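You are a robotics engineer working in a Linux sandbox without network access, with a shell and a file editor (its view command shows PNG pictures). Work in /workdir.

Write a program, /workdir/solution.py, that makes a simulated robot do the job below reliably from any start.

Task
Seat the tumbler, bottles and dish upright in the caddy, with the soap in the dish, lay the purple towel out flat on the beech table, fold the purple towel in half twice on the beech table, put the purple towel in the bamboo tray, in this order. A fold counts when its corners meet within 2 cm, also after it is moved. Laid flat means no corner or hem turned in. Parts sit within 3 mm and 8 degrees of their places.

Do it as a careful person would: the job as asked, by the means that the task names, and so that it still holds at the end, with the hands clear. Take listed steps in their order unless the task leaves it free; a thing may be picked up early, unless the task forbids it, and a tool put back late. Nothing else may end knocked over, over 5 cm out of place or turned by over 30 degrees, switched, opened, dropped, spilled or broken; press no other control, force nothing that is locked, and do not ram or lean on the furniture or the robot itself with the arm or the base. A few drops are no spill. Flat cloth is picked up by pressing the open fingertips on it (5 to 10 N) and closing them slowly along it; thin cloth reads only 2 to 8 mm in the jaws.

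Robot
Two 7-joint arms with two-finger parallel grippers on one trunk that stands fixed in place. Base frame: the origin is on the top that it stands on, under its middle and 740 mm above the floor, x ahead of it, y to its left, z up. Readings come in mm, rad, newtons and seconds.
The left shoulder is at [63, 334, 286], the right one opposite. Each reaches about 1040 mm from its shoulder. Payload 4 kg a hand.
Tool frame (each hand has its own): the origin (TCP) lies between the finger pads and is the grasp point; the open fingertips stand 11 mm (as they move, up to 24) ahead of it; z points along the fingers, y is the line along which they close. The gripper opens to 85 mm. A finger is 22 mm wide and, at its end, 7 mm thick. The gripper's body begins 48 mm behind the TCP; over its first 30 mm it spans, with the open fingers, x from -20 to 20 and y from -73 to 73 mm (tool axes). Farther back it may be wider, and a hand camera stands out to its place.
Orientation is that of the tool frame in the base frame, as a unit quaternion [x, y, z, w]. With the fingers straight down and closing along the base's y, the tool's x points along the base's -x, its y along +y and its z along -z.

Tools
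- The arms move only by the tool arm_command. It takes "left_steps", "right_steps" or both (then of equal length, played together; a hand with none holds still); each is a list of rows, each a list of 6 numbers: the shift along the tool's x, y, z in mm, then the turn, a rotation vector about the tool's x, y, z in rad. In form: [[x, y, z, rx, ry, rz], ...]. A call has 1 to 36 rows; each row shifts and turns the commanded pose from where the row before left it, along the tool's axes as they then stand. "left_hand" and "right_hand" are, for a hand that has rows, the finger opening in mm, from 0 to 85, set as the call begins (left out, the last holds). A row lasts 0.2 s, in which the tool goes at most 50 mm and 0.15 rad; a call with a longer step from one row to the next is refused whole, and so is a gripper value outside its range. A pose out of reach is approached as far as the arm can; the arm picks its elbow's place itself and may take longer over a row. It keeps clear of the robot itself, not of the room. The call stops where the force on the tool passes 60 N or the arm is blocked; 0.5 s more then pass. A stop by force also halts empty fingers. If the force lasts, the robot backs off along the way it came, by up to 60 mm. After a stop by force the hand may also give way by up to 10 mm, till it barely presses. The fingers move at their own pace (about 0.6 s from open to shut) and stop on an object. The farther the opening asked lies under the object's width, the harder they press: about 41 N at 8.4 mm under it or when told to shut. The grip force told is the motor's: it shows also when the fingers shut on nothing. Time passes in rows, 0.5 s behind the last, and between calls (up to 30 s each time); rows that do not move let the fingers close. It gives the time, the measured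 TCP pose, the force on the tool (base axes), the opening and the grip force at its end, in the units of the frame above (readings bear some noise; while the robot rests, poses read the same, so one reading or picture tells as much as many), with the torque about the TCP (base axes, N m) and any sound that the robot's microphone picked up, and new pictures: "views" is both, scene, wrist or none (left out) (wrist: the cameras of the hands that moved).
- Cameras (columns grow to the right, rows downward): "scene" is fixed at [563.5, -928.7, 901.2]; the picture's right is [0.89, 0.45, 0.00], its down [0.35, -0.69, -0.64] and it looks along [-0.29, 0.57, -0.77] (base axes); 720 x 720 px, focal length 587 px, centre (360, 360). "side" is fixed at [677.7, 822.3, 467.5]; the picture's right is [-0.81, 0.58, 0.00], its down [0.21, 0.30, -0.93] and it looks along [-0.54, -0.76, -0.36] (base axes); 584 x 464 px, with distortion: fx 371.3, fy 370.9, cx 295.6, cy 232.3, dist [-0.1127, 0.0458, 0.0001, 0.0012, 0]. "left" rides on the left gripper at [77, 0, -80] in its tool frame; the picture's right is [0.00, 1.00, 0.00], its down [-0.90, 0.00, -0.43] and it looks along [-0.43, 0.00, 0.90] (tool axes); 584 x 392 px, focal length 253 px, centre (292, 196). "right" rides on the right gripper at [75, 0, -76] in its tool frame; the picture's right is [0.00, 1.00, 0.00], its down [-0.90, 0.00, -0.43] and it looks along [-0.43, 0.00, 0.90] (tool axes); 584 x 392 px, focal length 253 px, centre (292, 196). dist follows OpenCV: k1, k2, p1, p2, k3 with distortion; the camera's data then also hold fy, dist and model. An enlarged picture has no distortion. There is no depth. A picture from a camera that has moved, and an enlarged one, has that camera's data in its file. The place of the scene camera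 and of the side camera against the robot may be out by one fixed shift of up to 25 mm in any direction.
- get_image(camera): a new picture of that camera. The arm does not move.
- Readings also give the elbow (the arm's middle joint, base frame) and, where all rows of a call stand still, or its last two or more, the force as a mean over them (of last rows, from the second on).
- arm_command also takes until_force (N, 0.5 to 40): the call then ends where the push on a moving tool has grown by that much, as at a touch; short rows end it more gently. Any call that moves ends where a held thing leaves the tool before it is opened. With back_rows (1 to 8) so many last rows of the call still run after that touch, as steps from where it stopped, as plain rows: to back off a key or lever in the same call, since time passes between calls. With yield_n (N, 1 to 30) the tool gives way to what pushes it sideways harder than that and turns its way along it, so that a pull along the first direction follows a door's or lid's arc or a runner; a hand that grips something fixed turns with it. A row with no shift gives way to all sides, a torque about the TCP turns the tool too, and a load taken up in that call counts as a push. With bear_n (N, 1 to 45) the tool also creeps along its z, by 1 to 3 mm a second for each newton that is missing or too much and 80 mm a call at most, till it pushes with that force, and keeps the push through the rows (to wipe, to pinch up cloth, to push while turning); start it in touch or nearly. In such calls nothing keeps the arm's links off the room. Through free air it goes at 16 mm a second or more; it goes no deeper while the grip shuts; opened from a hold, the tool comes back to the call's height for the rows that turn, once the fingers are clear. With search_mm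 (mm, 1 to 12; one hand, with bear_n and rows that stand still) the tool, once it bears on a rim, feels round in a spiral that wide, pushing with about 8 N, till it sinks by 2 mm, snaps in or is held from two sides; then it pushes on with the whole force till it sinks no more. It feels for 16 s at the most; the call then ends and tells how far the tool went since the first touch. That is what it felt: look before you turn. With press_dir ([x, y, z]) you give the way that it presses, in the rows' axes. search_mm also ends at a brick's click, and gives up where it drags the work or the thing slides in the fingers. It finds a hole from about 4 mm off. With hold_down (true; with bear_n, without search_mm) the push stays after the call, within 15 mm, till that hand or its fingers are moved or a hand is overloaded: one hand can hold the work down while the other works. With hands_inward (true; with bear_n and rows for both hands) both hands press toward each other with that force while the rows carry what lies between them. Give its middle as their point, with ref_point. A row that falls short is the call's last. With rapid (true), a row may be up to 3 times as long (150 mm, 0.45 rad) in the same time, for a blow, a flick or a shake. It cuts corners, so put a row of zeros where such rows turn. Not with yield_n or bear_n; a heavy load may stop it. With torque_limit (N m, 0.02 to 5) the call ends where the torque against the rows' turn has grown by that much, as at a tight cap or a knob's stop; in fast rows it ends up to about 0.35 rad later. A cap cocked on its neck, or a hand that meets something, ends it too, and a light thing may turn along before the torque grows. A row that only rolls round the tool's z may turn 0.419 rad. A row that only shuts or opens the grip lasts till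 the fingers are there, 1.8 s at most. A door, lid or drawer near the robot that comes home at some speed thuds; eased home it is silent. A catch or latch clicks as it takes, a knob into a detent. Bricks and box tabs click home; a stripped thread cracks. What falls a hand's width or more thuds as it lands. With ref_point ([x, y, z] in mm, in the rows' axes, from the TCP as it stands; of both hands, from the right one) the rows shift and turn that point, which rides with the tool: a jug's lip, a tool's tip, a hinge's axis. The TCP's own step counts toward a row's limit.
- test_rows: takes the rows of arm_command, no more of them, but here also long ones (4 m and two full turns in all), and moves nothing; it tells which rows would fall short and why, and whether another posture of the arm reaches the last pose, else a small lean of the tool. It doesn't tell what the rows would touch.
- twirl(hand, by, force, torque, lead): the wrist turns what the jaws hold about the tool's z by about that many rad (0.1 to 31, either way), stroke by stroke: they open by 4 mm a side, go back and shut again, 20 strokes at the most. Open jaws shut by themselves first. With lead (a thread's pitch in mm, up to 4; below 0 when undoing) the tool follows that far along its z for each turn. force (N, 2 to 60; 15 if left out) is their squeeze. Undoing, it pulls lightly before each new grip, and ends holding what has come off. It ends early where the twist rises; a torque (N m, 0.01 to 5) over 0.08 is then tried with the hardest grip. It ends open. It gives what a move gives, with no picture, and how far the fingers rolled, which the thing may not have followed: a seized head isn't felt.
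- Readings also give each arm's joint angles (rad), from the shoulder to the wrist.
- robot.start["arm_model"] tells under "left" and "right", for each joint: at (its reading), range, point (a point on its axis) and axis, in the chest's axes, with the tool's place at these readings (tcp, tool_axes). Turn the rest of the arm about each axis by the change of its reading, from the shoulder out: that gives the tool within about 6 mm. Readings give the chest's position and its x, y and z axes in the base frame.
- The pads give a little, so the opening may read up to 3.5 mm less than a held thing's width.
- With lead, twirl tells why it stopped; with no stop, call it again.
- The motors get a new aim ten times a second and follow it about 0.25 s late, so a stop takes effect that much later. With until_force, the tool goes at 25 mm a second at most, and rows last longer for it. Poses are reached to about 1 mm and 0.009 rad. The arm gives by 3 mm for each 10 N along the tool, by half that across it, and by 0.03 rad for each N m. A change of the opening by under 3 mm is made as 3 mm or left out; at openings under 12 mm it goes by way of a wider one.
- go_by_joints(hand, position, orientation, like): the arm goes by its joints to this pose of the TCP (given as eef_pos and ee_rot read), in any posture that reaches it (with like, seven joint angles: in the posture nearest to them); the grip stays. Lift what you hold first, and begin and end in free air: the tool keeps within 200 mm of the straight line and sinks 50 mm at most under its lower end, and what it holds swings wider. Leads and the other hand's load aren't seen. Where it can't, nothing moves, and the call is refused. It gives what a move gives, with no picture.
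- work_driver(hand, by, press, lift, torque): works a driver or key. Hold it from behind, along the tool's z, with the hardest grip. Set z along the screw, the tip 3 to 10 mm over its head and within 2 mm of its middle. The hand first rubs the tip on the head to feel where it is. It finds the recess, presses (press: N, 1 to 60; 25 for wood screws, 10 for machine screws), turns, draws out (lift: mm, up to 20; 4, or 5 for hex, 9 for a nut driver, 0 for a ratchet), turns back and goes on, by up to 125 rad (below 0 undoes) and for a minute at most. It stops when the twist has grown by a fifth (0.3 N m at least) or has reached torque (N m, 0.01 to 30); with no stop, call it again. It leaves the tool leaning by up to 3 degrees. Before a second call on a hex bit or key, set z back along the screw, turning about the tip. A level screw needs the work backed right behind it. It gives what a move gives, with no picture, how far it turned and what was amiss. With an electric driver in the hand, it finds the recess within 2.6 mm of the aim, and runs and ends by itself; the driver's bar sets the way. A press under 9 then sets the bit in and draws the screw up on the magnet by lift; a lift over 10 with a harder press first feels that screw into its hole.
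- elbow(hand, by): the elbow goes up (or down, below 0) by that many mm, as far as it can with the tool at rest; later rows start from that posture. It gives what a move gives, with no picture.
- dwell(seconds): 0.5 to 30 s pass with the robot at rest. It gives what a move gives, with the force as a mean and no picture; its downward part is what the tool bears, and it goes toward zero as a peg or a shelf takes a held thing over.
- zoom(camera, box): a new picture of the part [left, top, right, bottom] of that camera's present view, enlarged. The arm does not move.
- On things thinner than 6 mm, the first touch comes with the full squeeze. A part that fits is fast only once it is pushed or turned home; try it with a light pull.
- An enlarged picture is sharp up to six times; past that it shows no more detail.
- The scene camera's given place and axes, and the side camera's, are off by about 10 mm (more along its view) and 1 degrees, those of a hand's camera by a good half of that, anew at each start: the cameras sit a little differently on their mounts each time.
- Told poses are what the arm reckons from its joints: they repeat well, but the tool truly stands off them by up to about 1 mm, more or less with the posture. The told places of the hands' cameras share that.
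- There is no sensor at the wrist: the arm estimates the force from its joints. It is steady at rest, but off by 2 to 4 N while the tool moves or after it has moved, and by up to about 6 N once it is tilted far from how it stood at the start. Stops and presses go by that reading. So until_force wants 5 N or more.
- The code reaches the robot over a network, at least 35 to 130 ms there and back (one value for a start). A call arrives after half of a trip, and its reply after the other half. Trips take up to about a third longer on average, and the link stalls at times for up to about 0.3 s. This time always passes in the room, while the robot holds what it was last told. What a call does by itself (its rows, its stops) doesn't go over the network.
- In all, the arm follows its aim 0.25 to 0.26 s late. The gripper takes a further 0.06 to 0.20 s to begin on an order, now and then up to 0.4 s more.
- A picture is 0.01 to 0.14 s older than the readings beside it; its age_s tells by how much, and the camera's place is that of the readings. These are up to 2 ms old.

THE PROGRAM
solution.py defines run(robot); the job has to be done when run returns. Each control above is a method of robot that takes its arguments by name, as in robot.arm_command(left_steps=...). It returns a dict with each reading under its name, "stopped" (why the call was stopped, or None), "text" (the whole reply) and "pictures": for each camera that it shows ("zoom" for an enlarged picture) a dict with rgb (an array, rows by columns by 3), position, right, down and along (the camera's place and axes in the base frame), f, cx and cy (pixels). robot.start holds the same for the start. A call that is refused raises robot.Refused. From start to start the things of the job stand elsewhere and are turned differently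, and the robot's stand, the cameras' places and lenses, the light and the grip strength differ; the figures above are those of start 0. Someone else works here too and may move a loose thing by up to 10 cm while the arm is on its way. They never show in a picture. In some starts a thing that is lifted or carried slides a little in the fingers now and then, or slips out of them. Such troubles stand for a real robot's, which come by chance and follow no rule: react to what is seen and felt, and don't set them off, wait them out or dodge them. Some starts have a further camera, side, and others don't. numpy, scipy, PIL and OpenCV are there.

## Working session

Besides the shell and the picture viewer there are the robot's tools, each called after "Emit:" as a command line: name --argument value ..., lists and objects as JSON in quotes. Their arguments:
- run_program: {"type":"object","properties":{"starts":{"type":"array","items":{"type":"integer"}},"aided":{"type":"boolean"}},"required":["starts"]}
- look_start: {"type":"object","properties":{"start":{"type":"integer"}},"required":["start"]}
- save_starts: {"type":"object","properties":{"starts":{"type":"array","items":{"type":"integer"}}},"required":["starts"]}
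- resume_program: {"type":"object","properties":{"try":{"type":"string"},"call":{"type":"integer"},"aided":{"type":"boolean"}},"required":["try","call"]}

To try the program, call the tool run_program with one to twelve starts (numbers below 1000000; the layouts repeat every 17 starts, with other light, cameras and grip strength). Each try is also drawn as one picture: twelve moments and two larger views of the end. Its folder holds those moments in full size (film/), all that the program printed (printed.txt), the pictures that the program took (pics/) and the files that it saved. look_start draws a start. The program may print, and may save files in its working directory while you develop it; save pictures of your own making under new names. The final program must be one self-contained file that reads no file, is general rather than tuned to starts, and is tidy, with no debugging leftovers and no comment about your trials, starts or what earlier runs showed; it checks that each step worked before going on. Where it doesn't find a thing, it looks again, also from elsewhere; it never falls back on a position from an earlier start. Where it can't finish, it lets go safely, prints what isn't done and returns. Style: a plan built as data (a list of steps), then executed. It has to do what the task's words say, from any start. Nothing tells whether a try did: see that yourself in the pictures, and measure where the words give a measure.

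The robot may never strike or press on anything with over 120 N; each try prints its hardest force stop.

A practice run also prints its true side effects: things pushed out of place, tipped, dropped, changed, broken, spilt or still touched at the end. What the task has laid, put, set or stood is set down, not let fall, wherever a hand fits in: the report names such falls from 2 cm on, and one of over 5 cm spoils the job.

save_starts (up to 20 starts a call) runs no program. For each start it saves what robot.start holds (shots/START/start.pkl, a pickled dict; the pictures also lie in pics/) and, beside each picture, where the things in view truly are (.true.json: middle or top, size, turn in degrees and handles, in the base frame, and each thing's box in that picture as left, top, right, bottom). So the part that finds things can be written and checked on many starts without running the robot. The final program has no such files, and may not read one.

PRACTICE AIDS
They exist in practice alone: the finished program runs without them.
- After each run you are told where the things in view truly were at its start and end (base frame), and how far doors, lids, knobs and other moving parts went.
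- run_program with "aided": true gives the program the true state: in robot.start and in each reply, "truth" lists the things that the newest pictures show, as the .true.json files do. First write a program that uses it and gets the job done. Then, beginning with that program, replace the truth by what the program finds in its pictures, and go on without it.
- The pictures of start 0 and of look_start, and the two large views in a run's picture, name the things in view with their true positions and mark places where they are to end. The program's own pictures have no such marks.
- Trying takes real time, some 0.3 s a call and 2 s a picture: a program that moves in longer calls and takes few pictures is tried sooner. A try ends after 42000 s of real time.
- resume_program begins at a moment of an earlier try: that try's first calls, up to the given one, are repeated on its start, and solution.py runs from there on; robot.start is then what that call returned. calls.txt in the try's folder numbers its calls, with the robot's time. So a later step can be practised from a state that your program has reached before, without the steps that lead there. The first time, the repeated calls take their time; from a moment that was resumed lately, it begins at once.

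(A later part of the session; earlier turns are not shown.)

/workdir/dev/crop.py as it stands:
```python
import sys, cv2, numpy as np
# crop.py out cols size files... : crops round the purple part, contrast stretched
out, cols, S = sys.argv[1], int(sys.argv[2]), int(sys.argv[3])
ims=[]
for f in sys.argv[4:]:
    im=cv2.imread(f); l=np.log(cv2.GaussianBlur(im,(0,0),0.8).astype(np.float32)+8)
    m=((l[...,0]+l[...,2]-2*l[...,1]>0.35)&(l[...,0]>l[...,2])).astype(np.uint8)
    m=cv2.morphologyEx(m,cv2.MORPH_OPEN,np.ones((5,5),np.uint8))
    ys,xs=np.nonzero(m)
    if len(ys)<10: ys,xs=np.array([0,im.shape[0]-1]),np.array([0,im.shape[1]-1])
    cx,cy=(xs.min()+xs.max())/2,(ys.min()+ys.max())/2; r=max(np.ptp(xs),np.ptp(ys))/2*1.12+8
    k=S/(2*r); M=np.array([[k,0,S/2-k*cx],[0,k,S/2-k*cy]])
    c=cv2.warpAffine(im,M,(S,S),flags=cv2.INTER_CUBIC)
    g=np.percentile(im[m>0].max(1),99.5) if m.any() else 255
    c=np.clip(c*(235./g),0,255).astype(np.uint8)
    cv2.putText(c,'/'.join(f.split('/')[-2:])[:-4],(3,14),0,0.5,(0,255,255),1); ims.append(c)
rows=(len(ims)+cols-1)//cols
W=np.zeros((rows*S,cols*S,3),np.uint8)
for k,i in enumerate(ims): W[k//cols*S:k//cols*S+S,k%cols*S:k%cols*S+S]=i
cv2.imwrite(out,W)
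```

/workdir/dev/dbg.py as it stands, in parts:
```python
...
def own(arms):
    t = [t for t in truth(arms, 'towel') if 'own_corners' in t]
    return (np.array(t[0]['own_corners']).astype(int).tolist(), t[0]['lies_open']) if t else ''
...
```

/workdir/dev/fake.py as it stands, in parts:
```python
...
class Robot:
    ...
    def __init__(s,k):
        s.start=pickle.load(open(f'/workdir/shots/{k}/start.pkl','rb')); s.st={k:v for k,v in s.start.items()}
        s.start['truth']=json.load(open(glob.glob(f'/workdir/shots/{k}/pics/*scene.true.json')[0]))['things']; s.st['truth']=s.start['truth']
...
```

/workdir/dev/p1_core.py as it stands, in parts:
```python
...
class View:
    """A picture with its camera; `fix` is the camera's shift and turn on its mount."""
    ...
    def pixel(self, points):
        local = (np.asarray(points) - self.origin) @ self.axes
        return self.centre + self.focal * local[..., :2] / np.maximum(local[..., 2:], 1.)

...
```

View /tmp/m1.png

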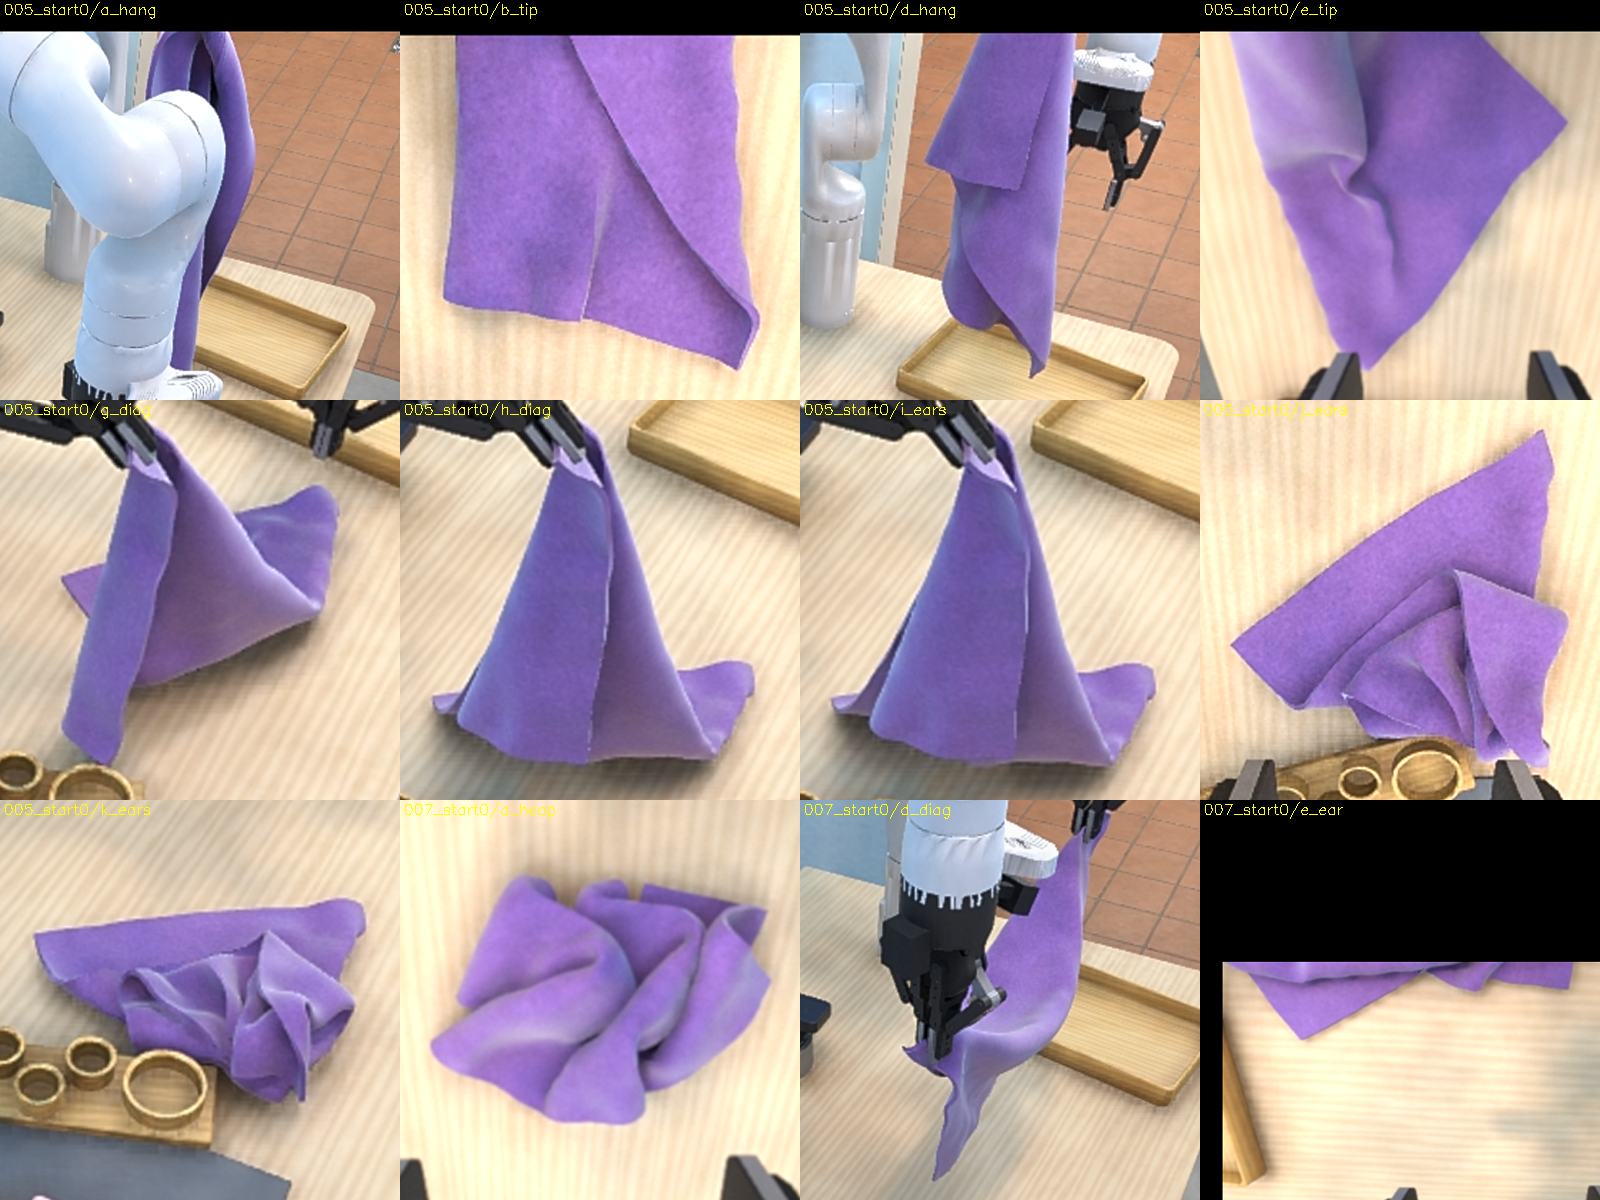

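```bash
cd /workdir && ls runs/007_start{1,2,3,5,6}/*.png | tr '\n' ' ' | sed 's/runs\/007_//g' | cut -c1-1500; python dev/crop.py /tmp/m1.png 5 330 runs/007_start{0,1,2,3}/{d_diag,e_ear,f_hang,g_edge,h_hang}.png 2>&1 | tail -1
```

```text
start1/a_heap.png start1/b_tip.png start1/c_tip.png start1/d_diag.png start1/e_ear.png start1/f_hang.png start1/film.png start1/g_edge.png start1/h_hang.png start1/i_flat.png start1/j_flat.png start1/k_hang.png start1/l_fold1.png start1/m_hang.png start1/n_fold2.png start1/o_fold2.png start2/a_heap.png start2/b_tip.png start2/c_tip.png start2/d_diag.png start2/e_ear.png start2/film.png start3/a_heap.png start3/b_tip.png start3/c_tip.png start3/d_diag.png start3/e_ear.png start3/f_hang.png start3/film.png start3/g_edge.png start3/h_hang.png start3/i_flat.png start3/j_flat.png start3/k_hang.png start3/l_fold1.png start3/m_hang.png start3/n_fold2.png start3/o_fold2.png start5/a_heap.png start5/b_tip.png start5/c_tip.png start5/d_diag.png start5/e_ear.png start5/f_hang.png start5/film.png start5/g_edge.png start5/h_hang.png start5/i_flat.png start5/j_flat.png start5/k_hang.png start5/l_fold1.png start5/m_hang.png start5/n_fold2.png start5/o_fold2.png start6/a_heap.png start6/b_tip.png start6/c_tip.png start6/d_diag.png start6/e_ear.png start6/f_hang.png start6/film.png start6/g_edge.png start6/h_hang.png start6/i_flat.png start6/j_flat.png start6/k_hang.png start6/l_fold1.png start6/m_hang.png start6/n_fold2.png start6/o_fold2.png 
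```

View /tmp/m1.png

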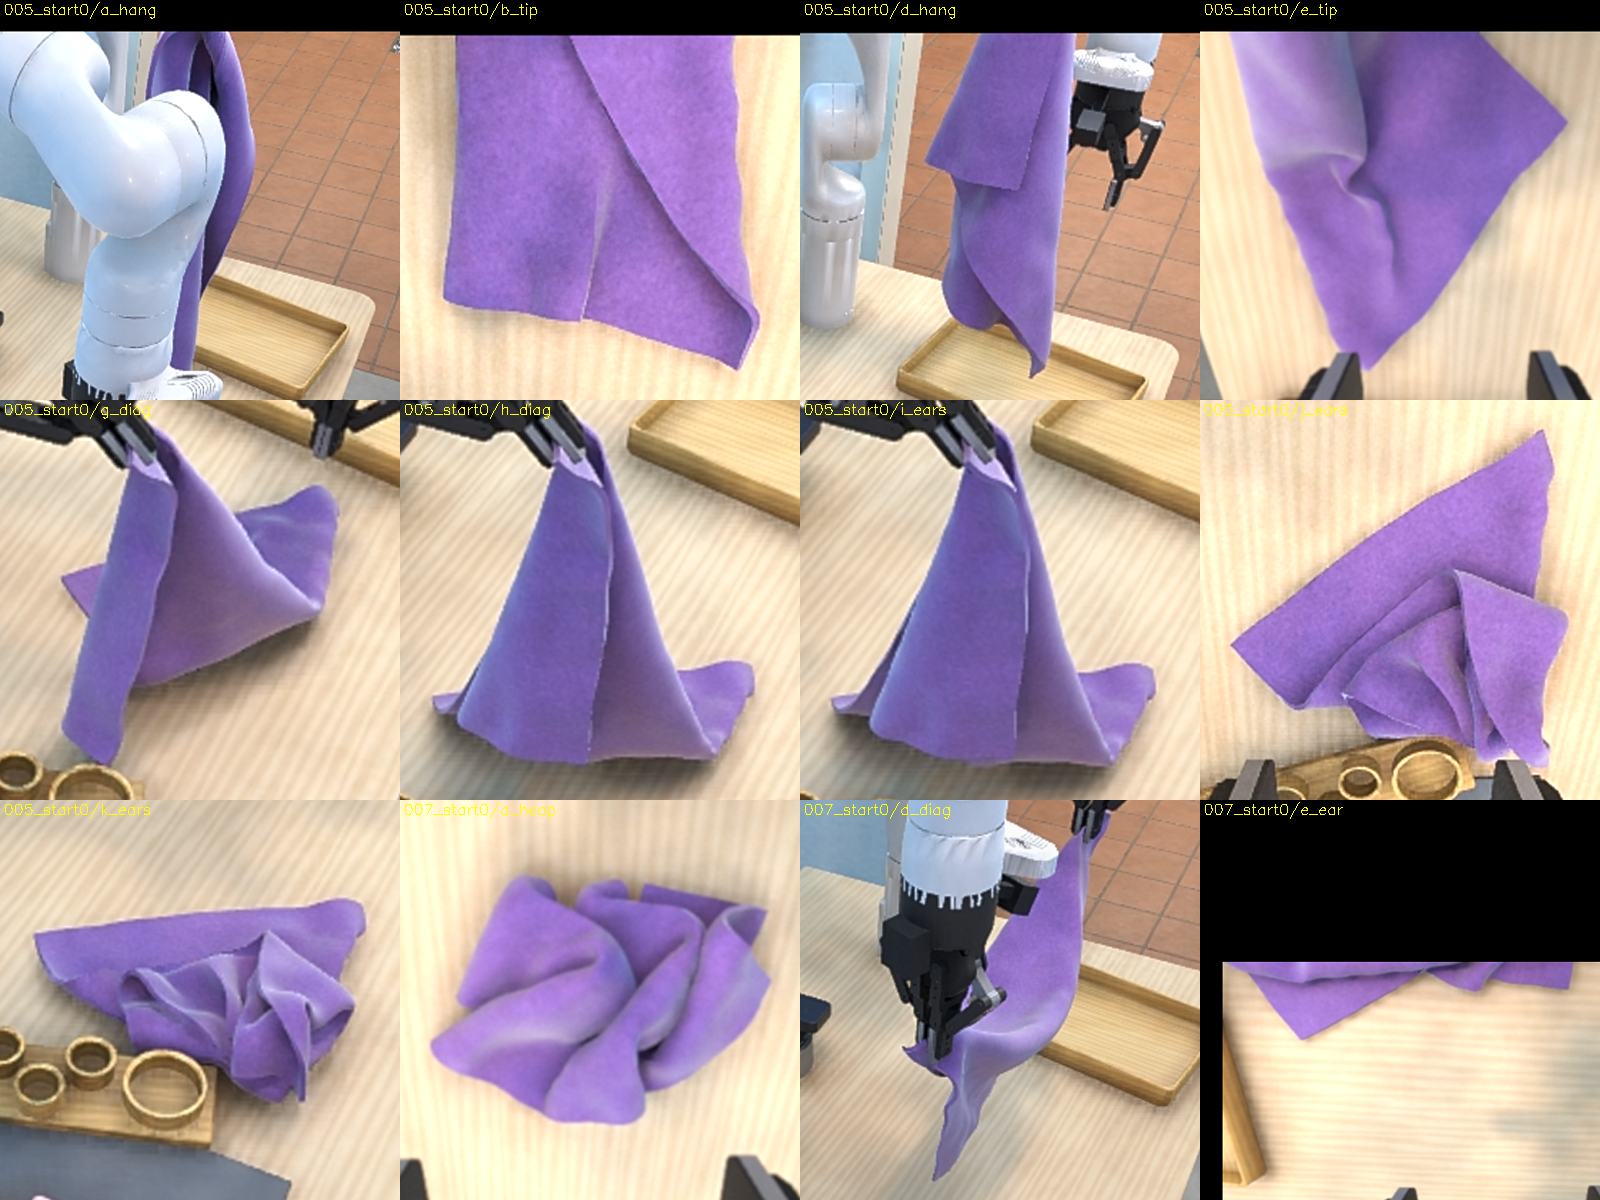

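```bash
cd /workdir && python dev/crop.py /tmp/m2.png 6 280 runs/007_start{0,1,3,5}/{b_tip,c_tip,e_ear,f_hang,g_edge,i_flat}.png; grep -h -E "pinch" runs/008_start*/log.txt runs/009_start*/log.txt | grep -E "w[0-9]{1,2}\.[0-9]F([4-9]|1[0-9])" | grep -v "w[5-8][0-9]" | cut -c1-150 | head -70
```

```text
005_take_corner_pinch t16 L[413, -102, 30]w8.1F7 ([[416,-105,1],[247,-200,3],[181,-143,14],[432,-99,2]],0.23)  
011_take_corner_pinch t35 R[386, -46, 27]w3.9F7 ([[381,200,172],[379,-82,5],[380,-30,19],[387,210,169]],0.31)  
019_stretch_diagonal_pinch t57 L[358, -21, 28]w2.1F8 ([[368,-129,3],[391,-300,238],[414,-270,7],[362,28,3]],0.24)  
029_take_corner_pinch t79 L[400, -125, 34]w3.7F8 ([[405,-161,3],[392,-109,50],[391,-106,10],[357,27,3]],0.18)  
043_take_corner_pinch t113 L[317, -98, 31]w10.8F8 ([[430,-151,8],[404,-92,21],[388,-83,24],[385,1,3]],0.19)  
005_take_corner_pinch t16 L[418, -96, 30]w5.5F9 ([[414,-122,3],[247,-200,3],[181,-143,14],[434,-79,3]],0.24)  
011_take_corner_pinch t34 R[371, -76, 28]w4.0F8 ([[382,117,18],[365,-104,24],[376,-53,23],[385,205,153]],0.38)  
019_stretch_diagonal_pinch t52 L[345, 11, 28]w0.0F8 ([[427,-112,3],[397,-337,267],[375,-331,10],[356,59,11]],0.37)  
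029_take_corner_pinch t77 L[362, -161, 30]w6.5F8 ([[434,-118,3],[343,-140,42],[363,-139,34],[352,61,9]],0.21)  
043_take_corner_pinch t112 L[369, -134, 31]w8.4F9 ([[399,-135,3],[415,-80,3],[344,-66,3],[395,-116,3]],0.19)  
005_take_corner_pinch t17 L[209, -169, 32]w8.2F11 ([[409,-120,3],[244,-205,3],[203,-168,1],[432,-62,5]],0.26)  
011_take_corner_pinch t36 R[390, -88, 28]w6.3F8 ([[407,-127,27],[420,163,80],[389,228,180],[368,-44,2]],0.3)  
019_stretch_diagonal_pinch t56 L[376, 13, 28]w4.3F7 ([[389,-353,268],[368,-116,3],[386,55,18],[344,-352,37]],0.3)  
037_take_corner_pinch t92 L[421, -62, 38]w12.9F10 ([[354,-127,46],[465,-57,12],[262,129,12],[335,-103,12]],0.19)  
051_take_corner_pinch t126 L[371, -108, 33]w7.9F8 ([[337,43,7],[361,-110,1],[388,-48,3],[304,-25,10]],0.16)  
005_take_corner_pinch t19 L[223, -178, 35]w8.5F8 ([[410,-119,3],[258,-209,3],[191,-168,3],[434,-59,5]],0.26)  
011_take_corner_pinch t35 R[381, -122, 27]w4.8F7 ([[392,-153,28],[364,128,84],[384,215,166],[361,-39,3]],0.31)  
019_stretch_diagonal_pinch t53 L[399, -7, 30]w10.8F8 ([[387,-296,271],[477,-88,3],[388,10,36],[335,-266,106]],0.18)  
031_stretch_diagonal_pinch t82 L[438, 67, 27]w6.8F9 ([[386,-296,270],[417,-117,3],[429,99,18],[408,-320,27]],0.27)  
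049_take_corner_pinch t118 L[348, -100, 28]w8.5F9 ([[348,-114,65],[266,-21,3],[462,114,16],[407,-80,30]],0.2)  
063_take_corner_pinch t150 L[315, 13, 35]w11.2F10 ([[329,57,20],[320,-72,55],[361,-13,11],[368,-13,3]],0.16)  
005_take_corner_pinch t17 L[217, -252, 40]w13.3F10 ([[408,-220,3],[248,-310,3],[172,-256,30],[432,-162,5]],0.26)  
019_take_corner_pinch t53 L[370, -122, 31]w9.2F11 ([[341,-297,3],[317,-149,3],[349,-142,2],[368,-259,3]],0.18)  
033_take_corner_pinch t89 L[405, -256, 42]w13.7F11 ([[386,-265,2],[358,-177,24],[354,-170,46],[406,-266,1]],0.14)  
005_take_corner_pinch t17 L[361, -188, 31]w10.4F9 ([[406,-149,3],[248,-201,3],[183,-145,12],[432,-62,4]],0.24)  
019_take_corner_pinch t51 L[448, -63, 34]w13.3F11 ([[414,-98,19],[424,-63,1],[371,-72,3],[412,-10,11]],0.17)  
033_take_corner_pinch t88 L[282, -82, 35]w13.9F12 ([[295,-83,1],[328,-57,1],[357,-59,4],[394,-95,40]],0.13)  
007_pinch_point_pinch t17 L[231, -152, 40]w16.3F11 ([[408,-121,3],[251,-204,3],[167,-138,25],[432,-62,5]],0.26)  
013_pinch_point_pinch t38 R[410, 43, 30]w6.4F8 ([[429,13,15],[342,210,29],[402,258,187],[426,22,3]],0.17)  
029_pinch_point_pinch t64 L[410, -65, 45]w19.1F12 ([[376,-142,3],[260,-42,10],[471,-35,3],[392,-125,20]],0.16)  
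007_pinch_point_pinch t18 L[216, -173, 33]w10.0F8 ([[410,-119,3],[253,-205,3],[192,-165,8],[433,-61,5]],0.25)  
013_pinch_point_pinch t34 R[420, -135, 29]w8.4F8 ([[435,-151,3],[407,102,68],[379,185,149],[334,-61,5]],0.29)  
021_pinch_point_pinch t60 L[403, -127, 31]w7.9F8 ([[393,-286,233],[423,-108,6],[415,-90,20],[455,-294,136]],0.21)  
029_pinch_point_pinch t86 L[404, -118, 30]w7.9F9 ([[398,-291,227],[416,-96,14],[410,-77,19],[473,-311,134]],0.23)  
047_pinch_point_pinch t124 L[420, -162, 30]w8.4F10 ([[380,-65,8],[423,-93,12],[457,-71,6],[437,-130,14]],0.15)  
007_pinch_point_pinch t18 L[212, -167, 33]w12.9F10 ([[409,-124,3],[235,-190,3],[189,-157,3],[432,-62,5]],0.24)  
013_pinch_point_pinch t36 R[352, -113, 30]w7.9F11 ([[369,-160,25],[343,129,57],[373,194,153],[374,-37,2]],0.29)  
021_pinch_point_pinch t59 L[312, -16, 30]w7.6F8 ([[390,-359,267],[471,-74,3],[329,-4,2],[310,-312,95]],0.27)  
033_pinch_point_pinch t92 L[323, -12, 30]w5.9F9 ([[392,-358,263],[419,-91,3],[347,-7,2],[450,-338,89]],0.33)  
056_pinch_point_pinch t135 L[384, -38, 47]w4.0F8 ([[363,-157,4],[383,-84,2],[376,89,6],[382,-101,31]],0.19)  
062_pinch_point_pinch t154 R[465, 24, 32]w9.2F8 ([[342,228,50],[425,-14,10],[430,-11,3],[349,104,3]],0.21)  
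070_pinch_point_pinch t177 L[358, -110, 28]w7.3F8 ([[433,-207,3],[433,-321,212],[382,-283,193],[401,-78,14]],0.17)  
082_pinch_point_pinch t210 L[360, -87, 28]w4.3F8 ([[457,-178,3],[428,-319,206],[407,-292,103],[354,-41,13]],0.24)  
007_pinch_point_pinch t17 L[225, -157, 40]w11.2F9 ([[408,-120,3],[255,-208,3],[172,-157,35],[432,-62,4]],0.25)  
013_pinch_point_pinch t34 R[374, -27, 33]w7.5F10 ([[467,-44,3],[340,190,15],[381,248,195],[418,-62,5]],0.22)  
021_pinch_point_pinch t54 L[432, -80, 28]w3.5F8 ([[384,-288,96],[361,-94,6],[456,-46,8],[421,-248,205]],0.23)  
033_pinch_point_pinch t84 L[425, -79, 28]w0.0F8 ([[376,-295,98],[404,-107,2],[451,-47,3],[417,-246,203]],0.22)  
039_pinch_point_pinch t99 L[429, -81, 27]w4.8F13 ([[376,-295,98],[411,-108,8],[457,-60,20],[417,-246,203]],0.2)  
057_pinch_point_pinch t134 L[407, -82, 30]w8.0F8 ([[411,-89,2],[304,-107,3],[417,-30,3],[396,-42,45]],0.14)  
063_pinch_point_pinch t153 R[383, -72, 28]w4.5F8 ([[387,194,169],[399,-107,12],[424,29,3],[412,244,185]],0.3)  
071_pinch_point_pinch t175 L[470, 82, 28]w6.5F9 ([[420,-90,3],[385,-303,246],[372,-309,11],[464,113,21]],0.31)  
079_pinch_point_pinch t198 L[392, -155, 27]w4.8F8 ([[257,104,8],[559,-250,74],[355,-174,24],[407,265,10]],0.48)  
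007_pinch_point_pinch t18 L[222, -264, 37]w11.1F10 ([[409,-227,3],[242,-289,3],[186,-261,11],[431,-162,5]],0.24)  
013_pinch_point_pinch t41 R[388, -228, 28]w7.0F7 ([[415,-264,24],[320,28,72],[381,83,147],[330,-150,3]],0.27)  
021_pinch_point_pinch t68 L[379, -203, 31]w7.8F8 ([[387,-360,264],[351,-176,6],[402,-286,3],[414,-403,177]],0.22)  
029_pinch_point_pinch t94 L[407, -199, 29]w0.7F9 ([[378,-362,265],[405,-192,3],[429,-161,4],[422,-394,181]],0.27)  
035_pinch_point_pinch t108 L[411, -205, 29]w3.3F13 ([[378,-362,265],[411,-196,4],[423,-166,17],[421,-394,181]],0.25)  
049_pinch_point_pinch t138 L[434, -209, 39]w14.4F9 ([[384,-159,90],[271,-192,5],[498,-136,8],[429,-209,3]],0.21)  
007_pinch_point_pinch t17 L[224, -165, 37]w13.3F10 ([[409,-126,3],[241,-190,5],[190,-160,6],[431,-62,5]],0.24)  
```

View /tmp/m2.png

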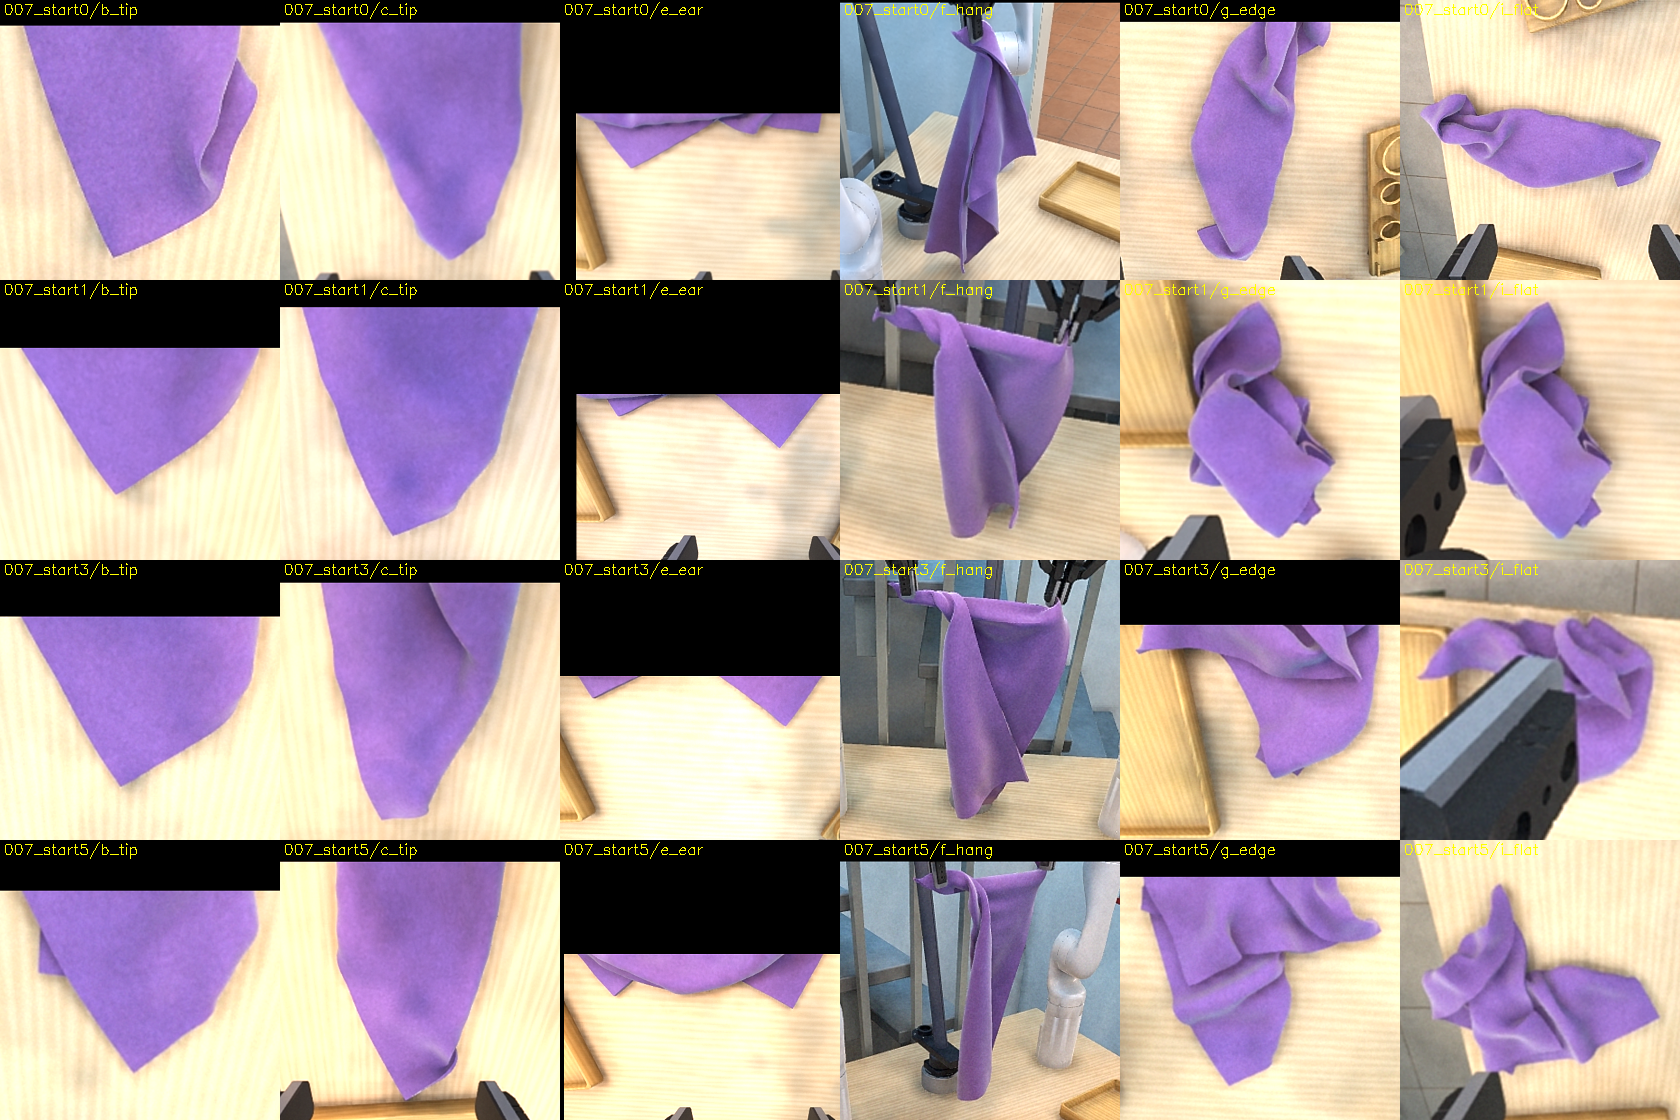

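```bash
cd /workdir && cat > /tmp/h.py <<'E'
import pickle,sys,numpy as np,cv2,glob
exec(open('/workdir/dev/p1_core.py').read())
out=[]
for f in ['runs/009_start3/004_survey_look.pkl','runs/009_start0/004_survey_look.pkl']:
    p=pickle.load(open(f,'rb')); v=View(p,np.eye(3),np.zeros(6))
    t=[x for x in p['truth'] if 'own_corners' in x][0]
    c=np.array(t['centre']); 
    px=v.pixel(c); S=3.6
    M=np.array([[S,0,380-S*px[0]],[0,S,330-S*px[1]]])
    im=cv2.warpAffine(p['rgb'][:,:,::-1],M,(760,660),flags=cv2.INTER_CUBIC)
    for i,q in enumerate(t['own_corners']):
        u=(v.pixel(np.array(q))*S+M[:,2]).astype(int); cv2.circle(im,tuple(u),5,(0,255,255),1); cv2.putText(im,str(i),tuple(u+6),0,.6,(0,255,255),1)
    out.append(im); print(v.origin)
for k in (0,):
    p=pickle.load(open(f'shots/{k}/start.pkl','rb'))['pictures']
    for cam in ('scene','side'):
        v=View(p[cam],np.eye(3),np.zeros(6)); px=v.pixel(np.array([302,-131,22.])); S=4.2 if cam=='scene' else 6
        M=np.array([[S,0,380-S*px[0]],[0,S,330-S*px[1]]])
        out.append(cv2.warpAffine(p[cam]['rgb'][:,:,::-1],M,(760,660),flags=cv2.INTER_CUBIC))
cv2.imwrite('/tmp/m1.png',np.vstack([np.hstack(out[:2]),np.hstack(out[2:])]))
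E
python /tmp/h.py
```

```text
[318.9   6.2 419.4]
[320.6   4.2 417.3]
```

View /tmp/m1.png

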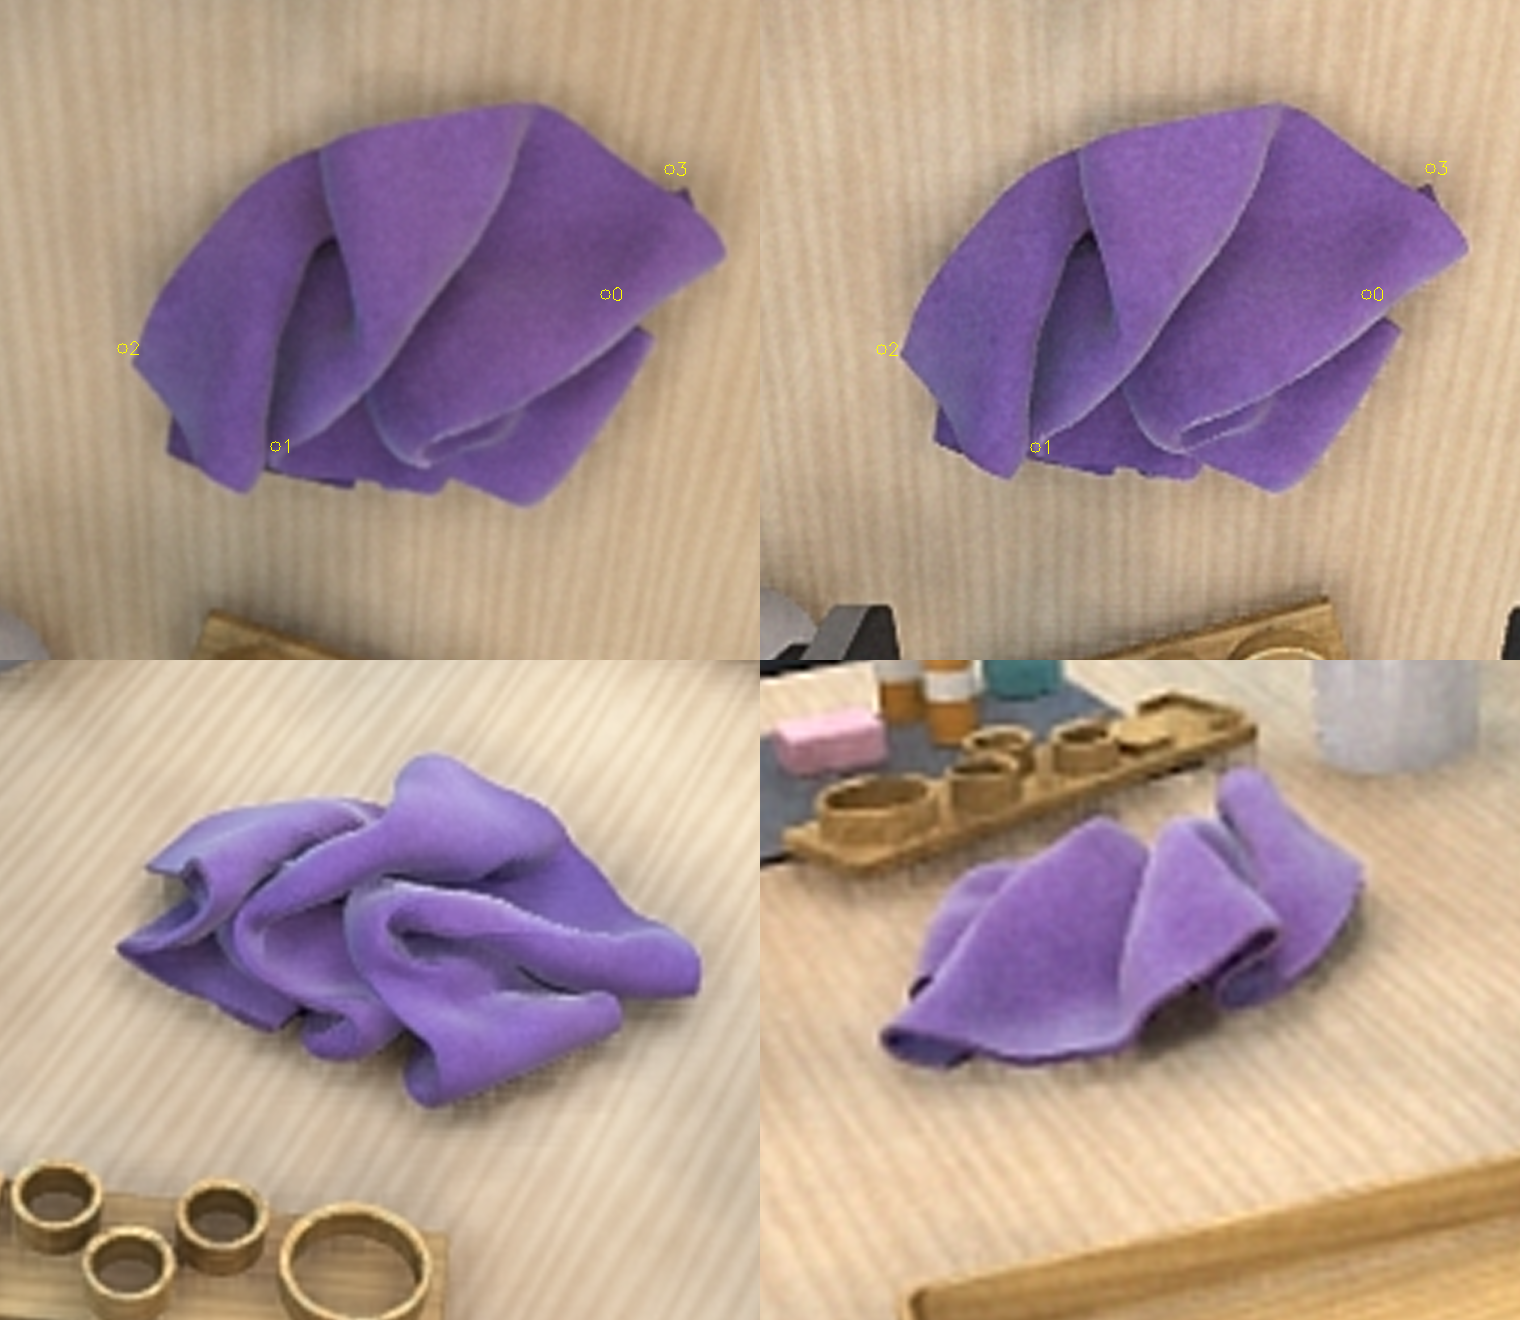

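```bash
cd /workdir && python dev/crop.py /tmp/m2.png 4 400 runs/009_start3/{061,069,077,082,087}*.png runs/009_start2/*_find_look.png 2>&1 | tail -1; sed -n '/^06[0-9]/,$p' runs/009_start3/log.txt | cut -c1-200 | head -40
```

```text
060_find_look t146 R[390, -120, 281]w85.2F1 ([[387,194,169],[409,-102,3],[425,39,3],[411,244,184]],0.31)  
061_find_look PIC right
062_pinch_point_pinch t150 R[381, -74, 24]w60.0F2 ([[387,194,169],[410,-101,3],[425,39,3],[411,244,184]],0.31)  
063_pinch_point_pinch t153 R[383, -72, 28]w4.5F8 ([[387,194,169],[399,-107,12],[424,29,3],[412,244,185]],0.3)  
064_flatten_take_corner t155 R[382, -72, 255]w4.5F3 ([[387,194,169],[397,-108,239],[419,-55,3],[412,242,184]],0.25)  
065_flatten_take_corner t157 L[389, 202, 197]w85.2F3 ([[377,269,38],[398,-108,239],[422,-90,3],[411,285,9]],0.35)  
066_flatten_take_opposite_corner t159 L[380, 264, 330]w85.2F2 R[390, -67, 480]w4.0F3 ([[470,-58,4],[378,-103,460],[364,-71,226],[424,147,41]],0.17)  
067_flatten_take_opposite_corner t164 R[390, -264, 270]w4.0F1 ([[424,-92,3],[385,-303,246],[365,-318,14],[464,119,9]],0.32)  
068_find_look t166 L[390, 66, 279]w85.2F2 ([[424,-92,3],[385,-303,246],[377,-317,13],[464,119,9]],0.32)  
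069_find_look PIC left
070_pinch_point_pinch t170 L[469, 83, 29]w60.5F2 ([[424,-92,3],[385,-303,246],[377,-317,13],[464,119,9]],0.32)  
071_pinch_point_pinch t175 L[470, 82, 28]w6.5F9 ([[420,-90,3],[385,-303,246],[372,-309,11],[464,113,21]],0.31)  
072_flatten_take_opposite_corner t176 L[469, 83, 127]w6.5F2 ([[416,-63,3],[385,-303,245],[363,-294,8],[463,113,120]],0.31)  
073_flatten_take_next_corner t183 L[405, 231, 95]w6.0F4 R[549, -213, 96]w4.0F1 ([[257,105,10],[559,-250,73],[356,-182,7],[390,258,88]],0.49)  
074_take_next_corner_release t185 L[406, 231, 95]w85.2F4 ([[257,105,8],[559,-250,74],[356,-182,7],[408,266,10]],0.5)  
075_take_next_corner_release t186 L[405, 232, 205]w85.2F3 ([[257,105,8],[559,-250,73],[356,-182,7],[408,266,10]],0.5)  
076_find_look t189 L[344, -35, 300]w85.2F2 ([[257,105,8],[559,-250,73],[356,-182,7],[408,266,10]],0.5)  
077_find_look PIC left
SEAM (array([343.4,  11.7]), array([ 0.7, -0.7])) 0.0267
SEAM (array([343.4,  11.7]), array([-0.1,  1. ])) 0.0727
SEAM (array([343.4,  11.7]), array([-0.1,  1. ])) 0.0727
SEAM (array([343.4,  11.7]), array([ 0.7, -0.7])) 0.0267
078_pinch_point_pinch t194 L[391, -153, 26]w60.0F4 ([[257,105,8],[559,-250,74],[357,-183,7],[408,266,10]],0.5)  
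079_pinch_point_pinch t198 L[392, -155, 27]w4.8F8 ([[257,104,8],[559,-250,74],[355,-174,24],[407,265,10]],0.48)  
EDGE 300.0
080_flatten_lay_flat t199 L[392, -153, 145]w4.8F3 R[549, -212, 150]w4.0F2 ([[263,82,8],[559,-250,128],[356,-172,142],[401,244,9]],0.48)  
081_flatten_lay_flat t203 L[608, 38, 521]w4.8F16 R[606, -176, 521]w4.0F13 ([[672,-150,40],[583,-196,487],[629,4,538],[608,-51,68]],0.1)  
082_flatten_lay_flat PIC scene
083_flatten_lay_flat t209 L[96, 40, 40]w4.8F28 R[98, -172, 34]w4.0F23 ([[542,-110,3],[65,-203,17],[125,8,41],[382,93,3]],0.67)  
084_lay_flat_release t210 L[93, 59, 33]w60.8F6 R[94, -190, 32]w60.0F3 ([[530,-108,3],[49,-161,17],[119,23,43],[373,96,3]],0.69)  
085_lay_flat_release t211 L[122, 58, 143]w59.5F3 R[124, -190, 142]w60.0F2 ([[530,-108,3],[48,-173,3],[114,8,53],[373,96,3]],0.7)  
086_survey_look t214 L[380, 262, 331]w59.5F1 R[320, -68, 339]w85.2F1 ([[530,-108,3],[48,-173,3],[115,9,53],[373,96,3]],0.7)  
087_survey_look PIC right
RECT (array([279.7, -46.8]), array([1. , 0.1]), array([500.7, 250.9])) 105655.93583774014 2 ([[530, -108, 3], [48, -173, 3], [115, 9, 53], [373, 96, 3]], 0.7)
```

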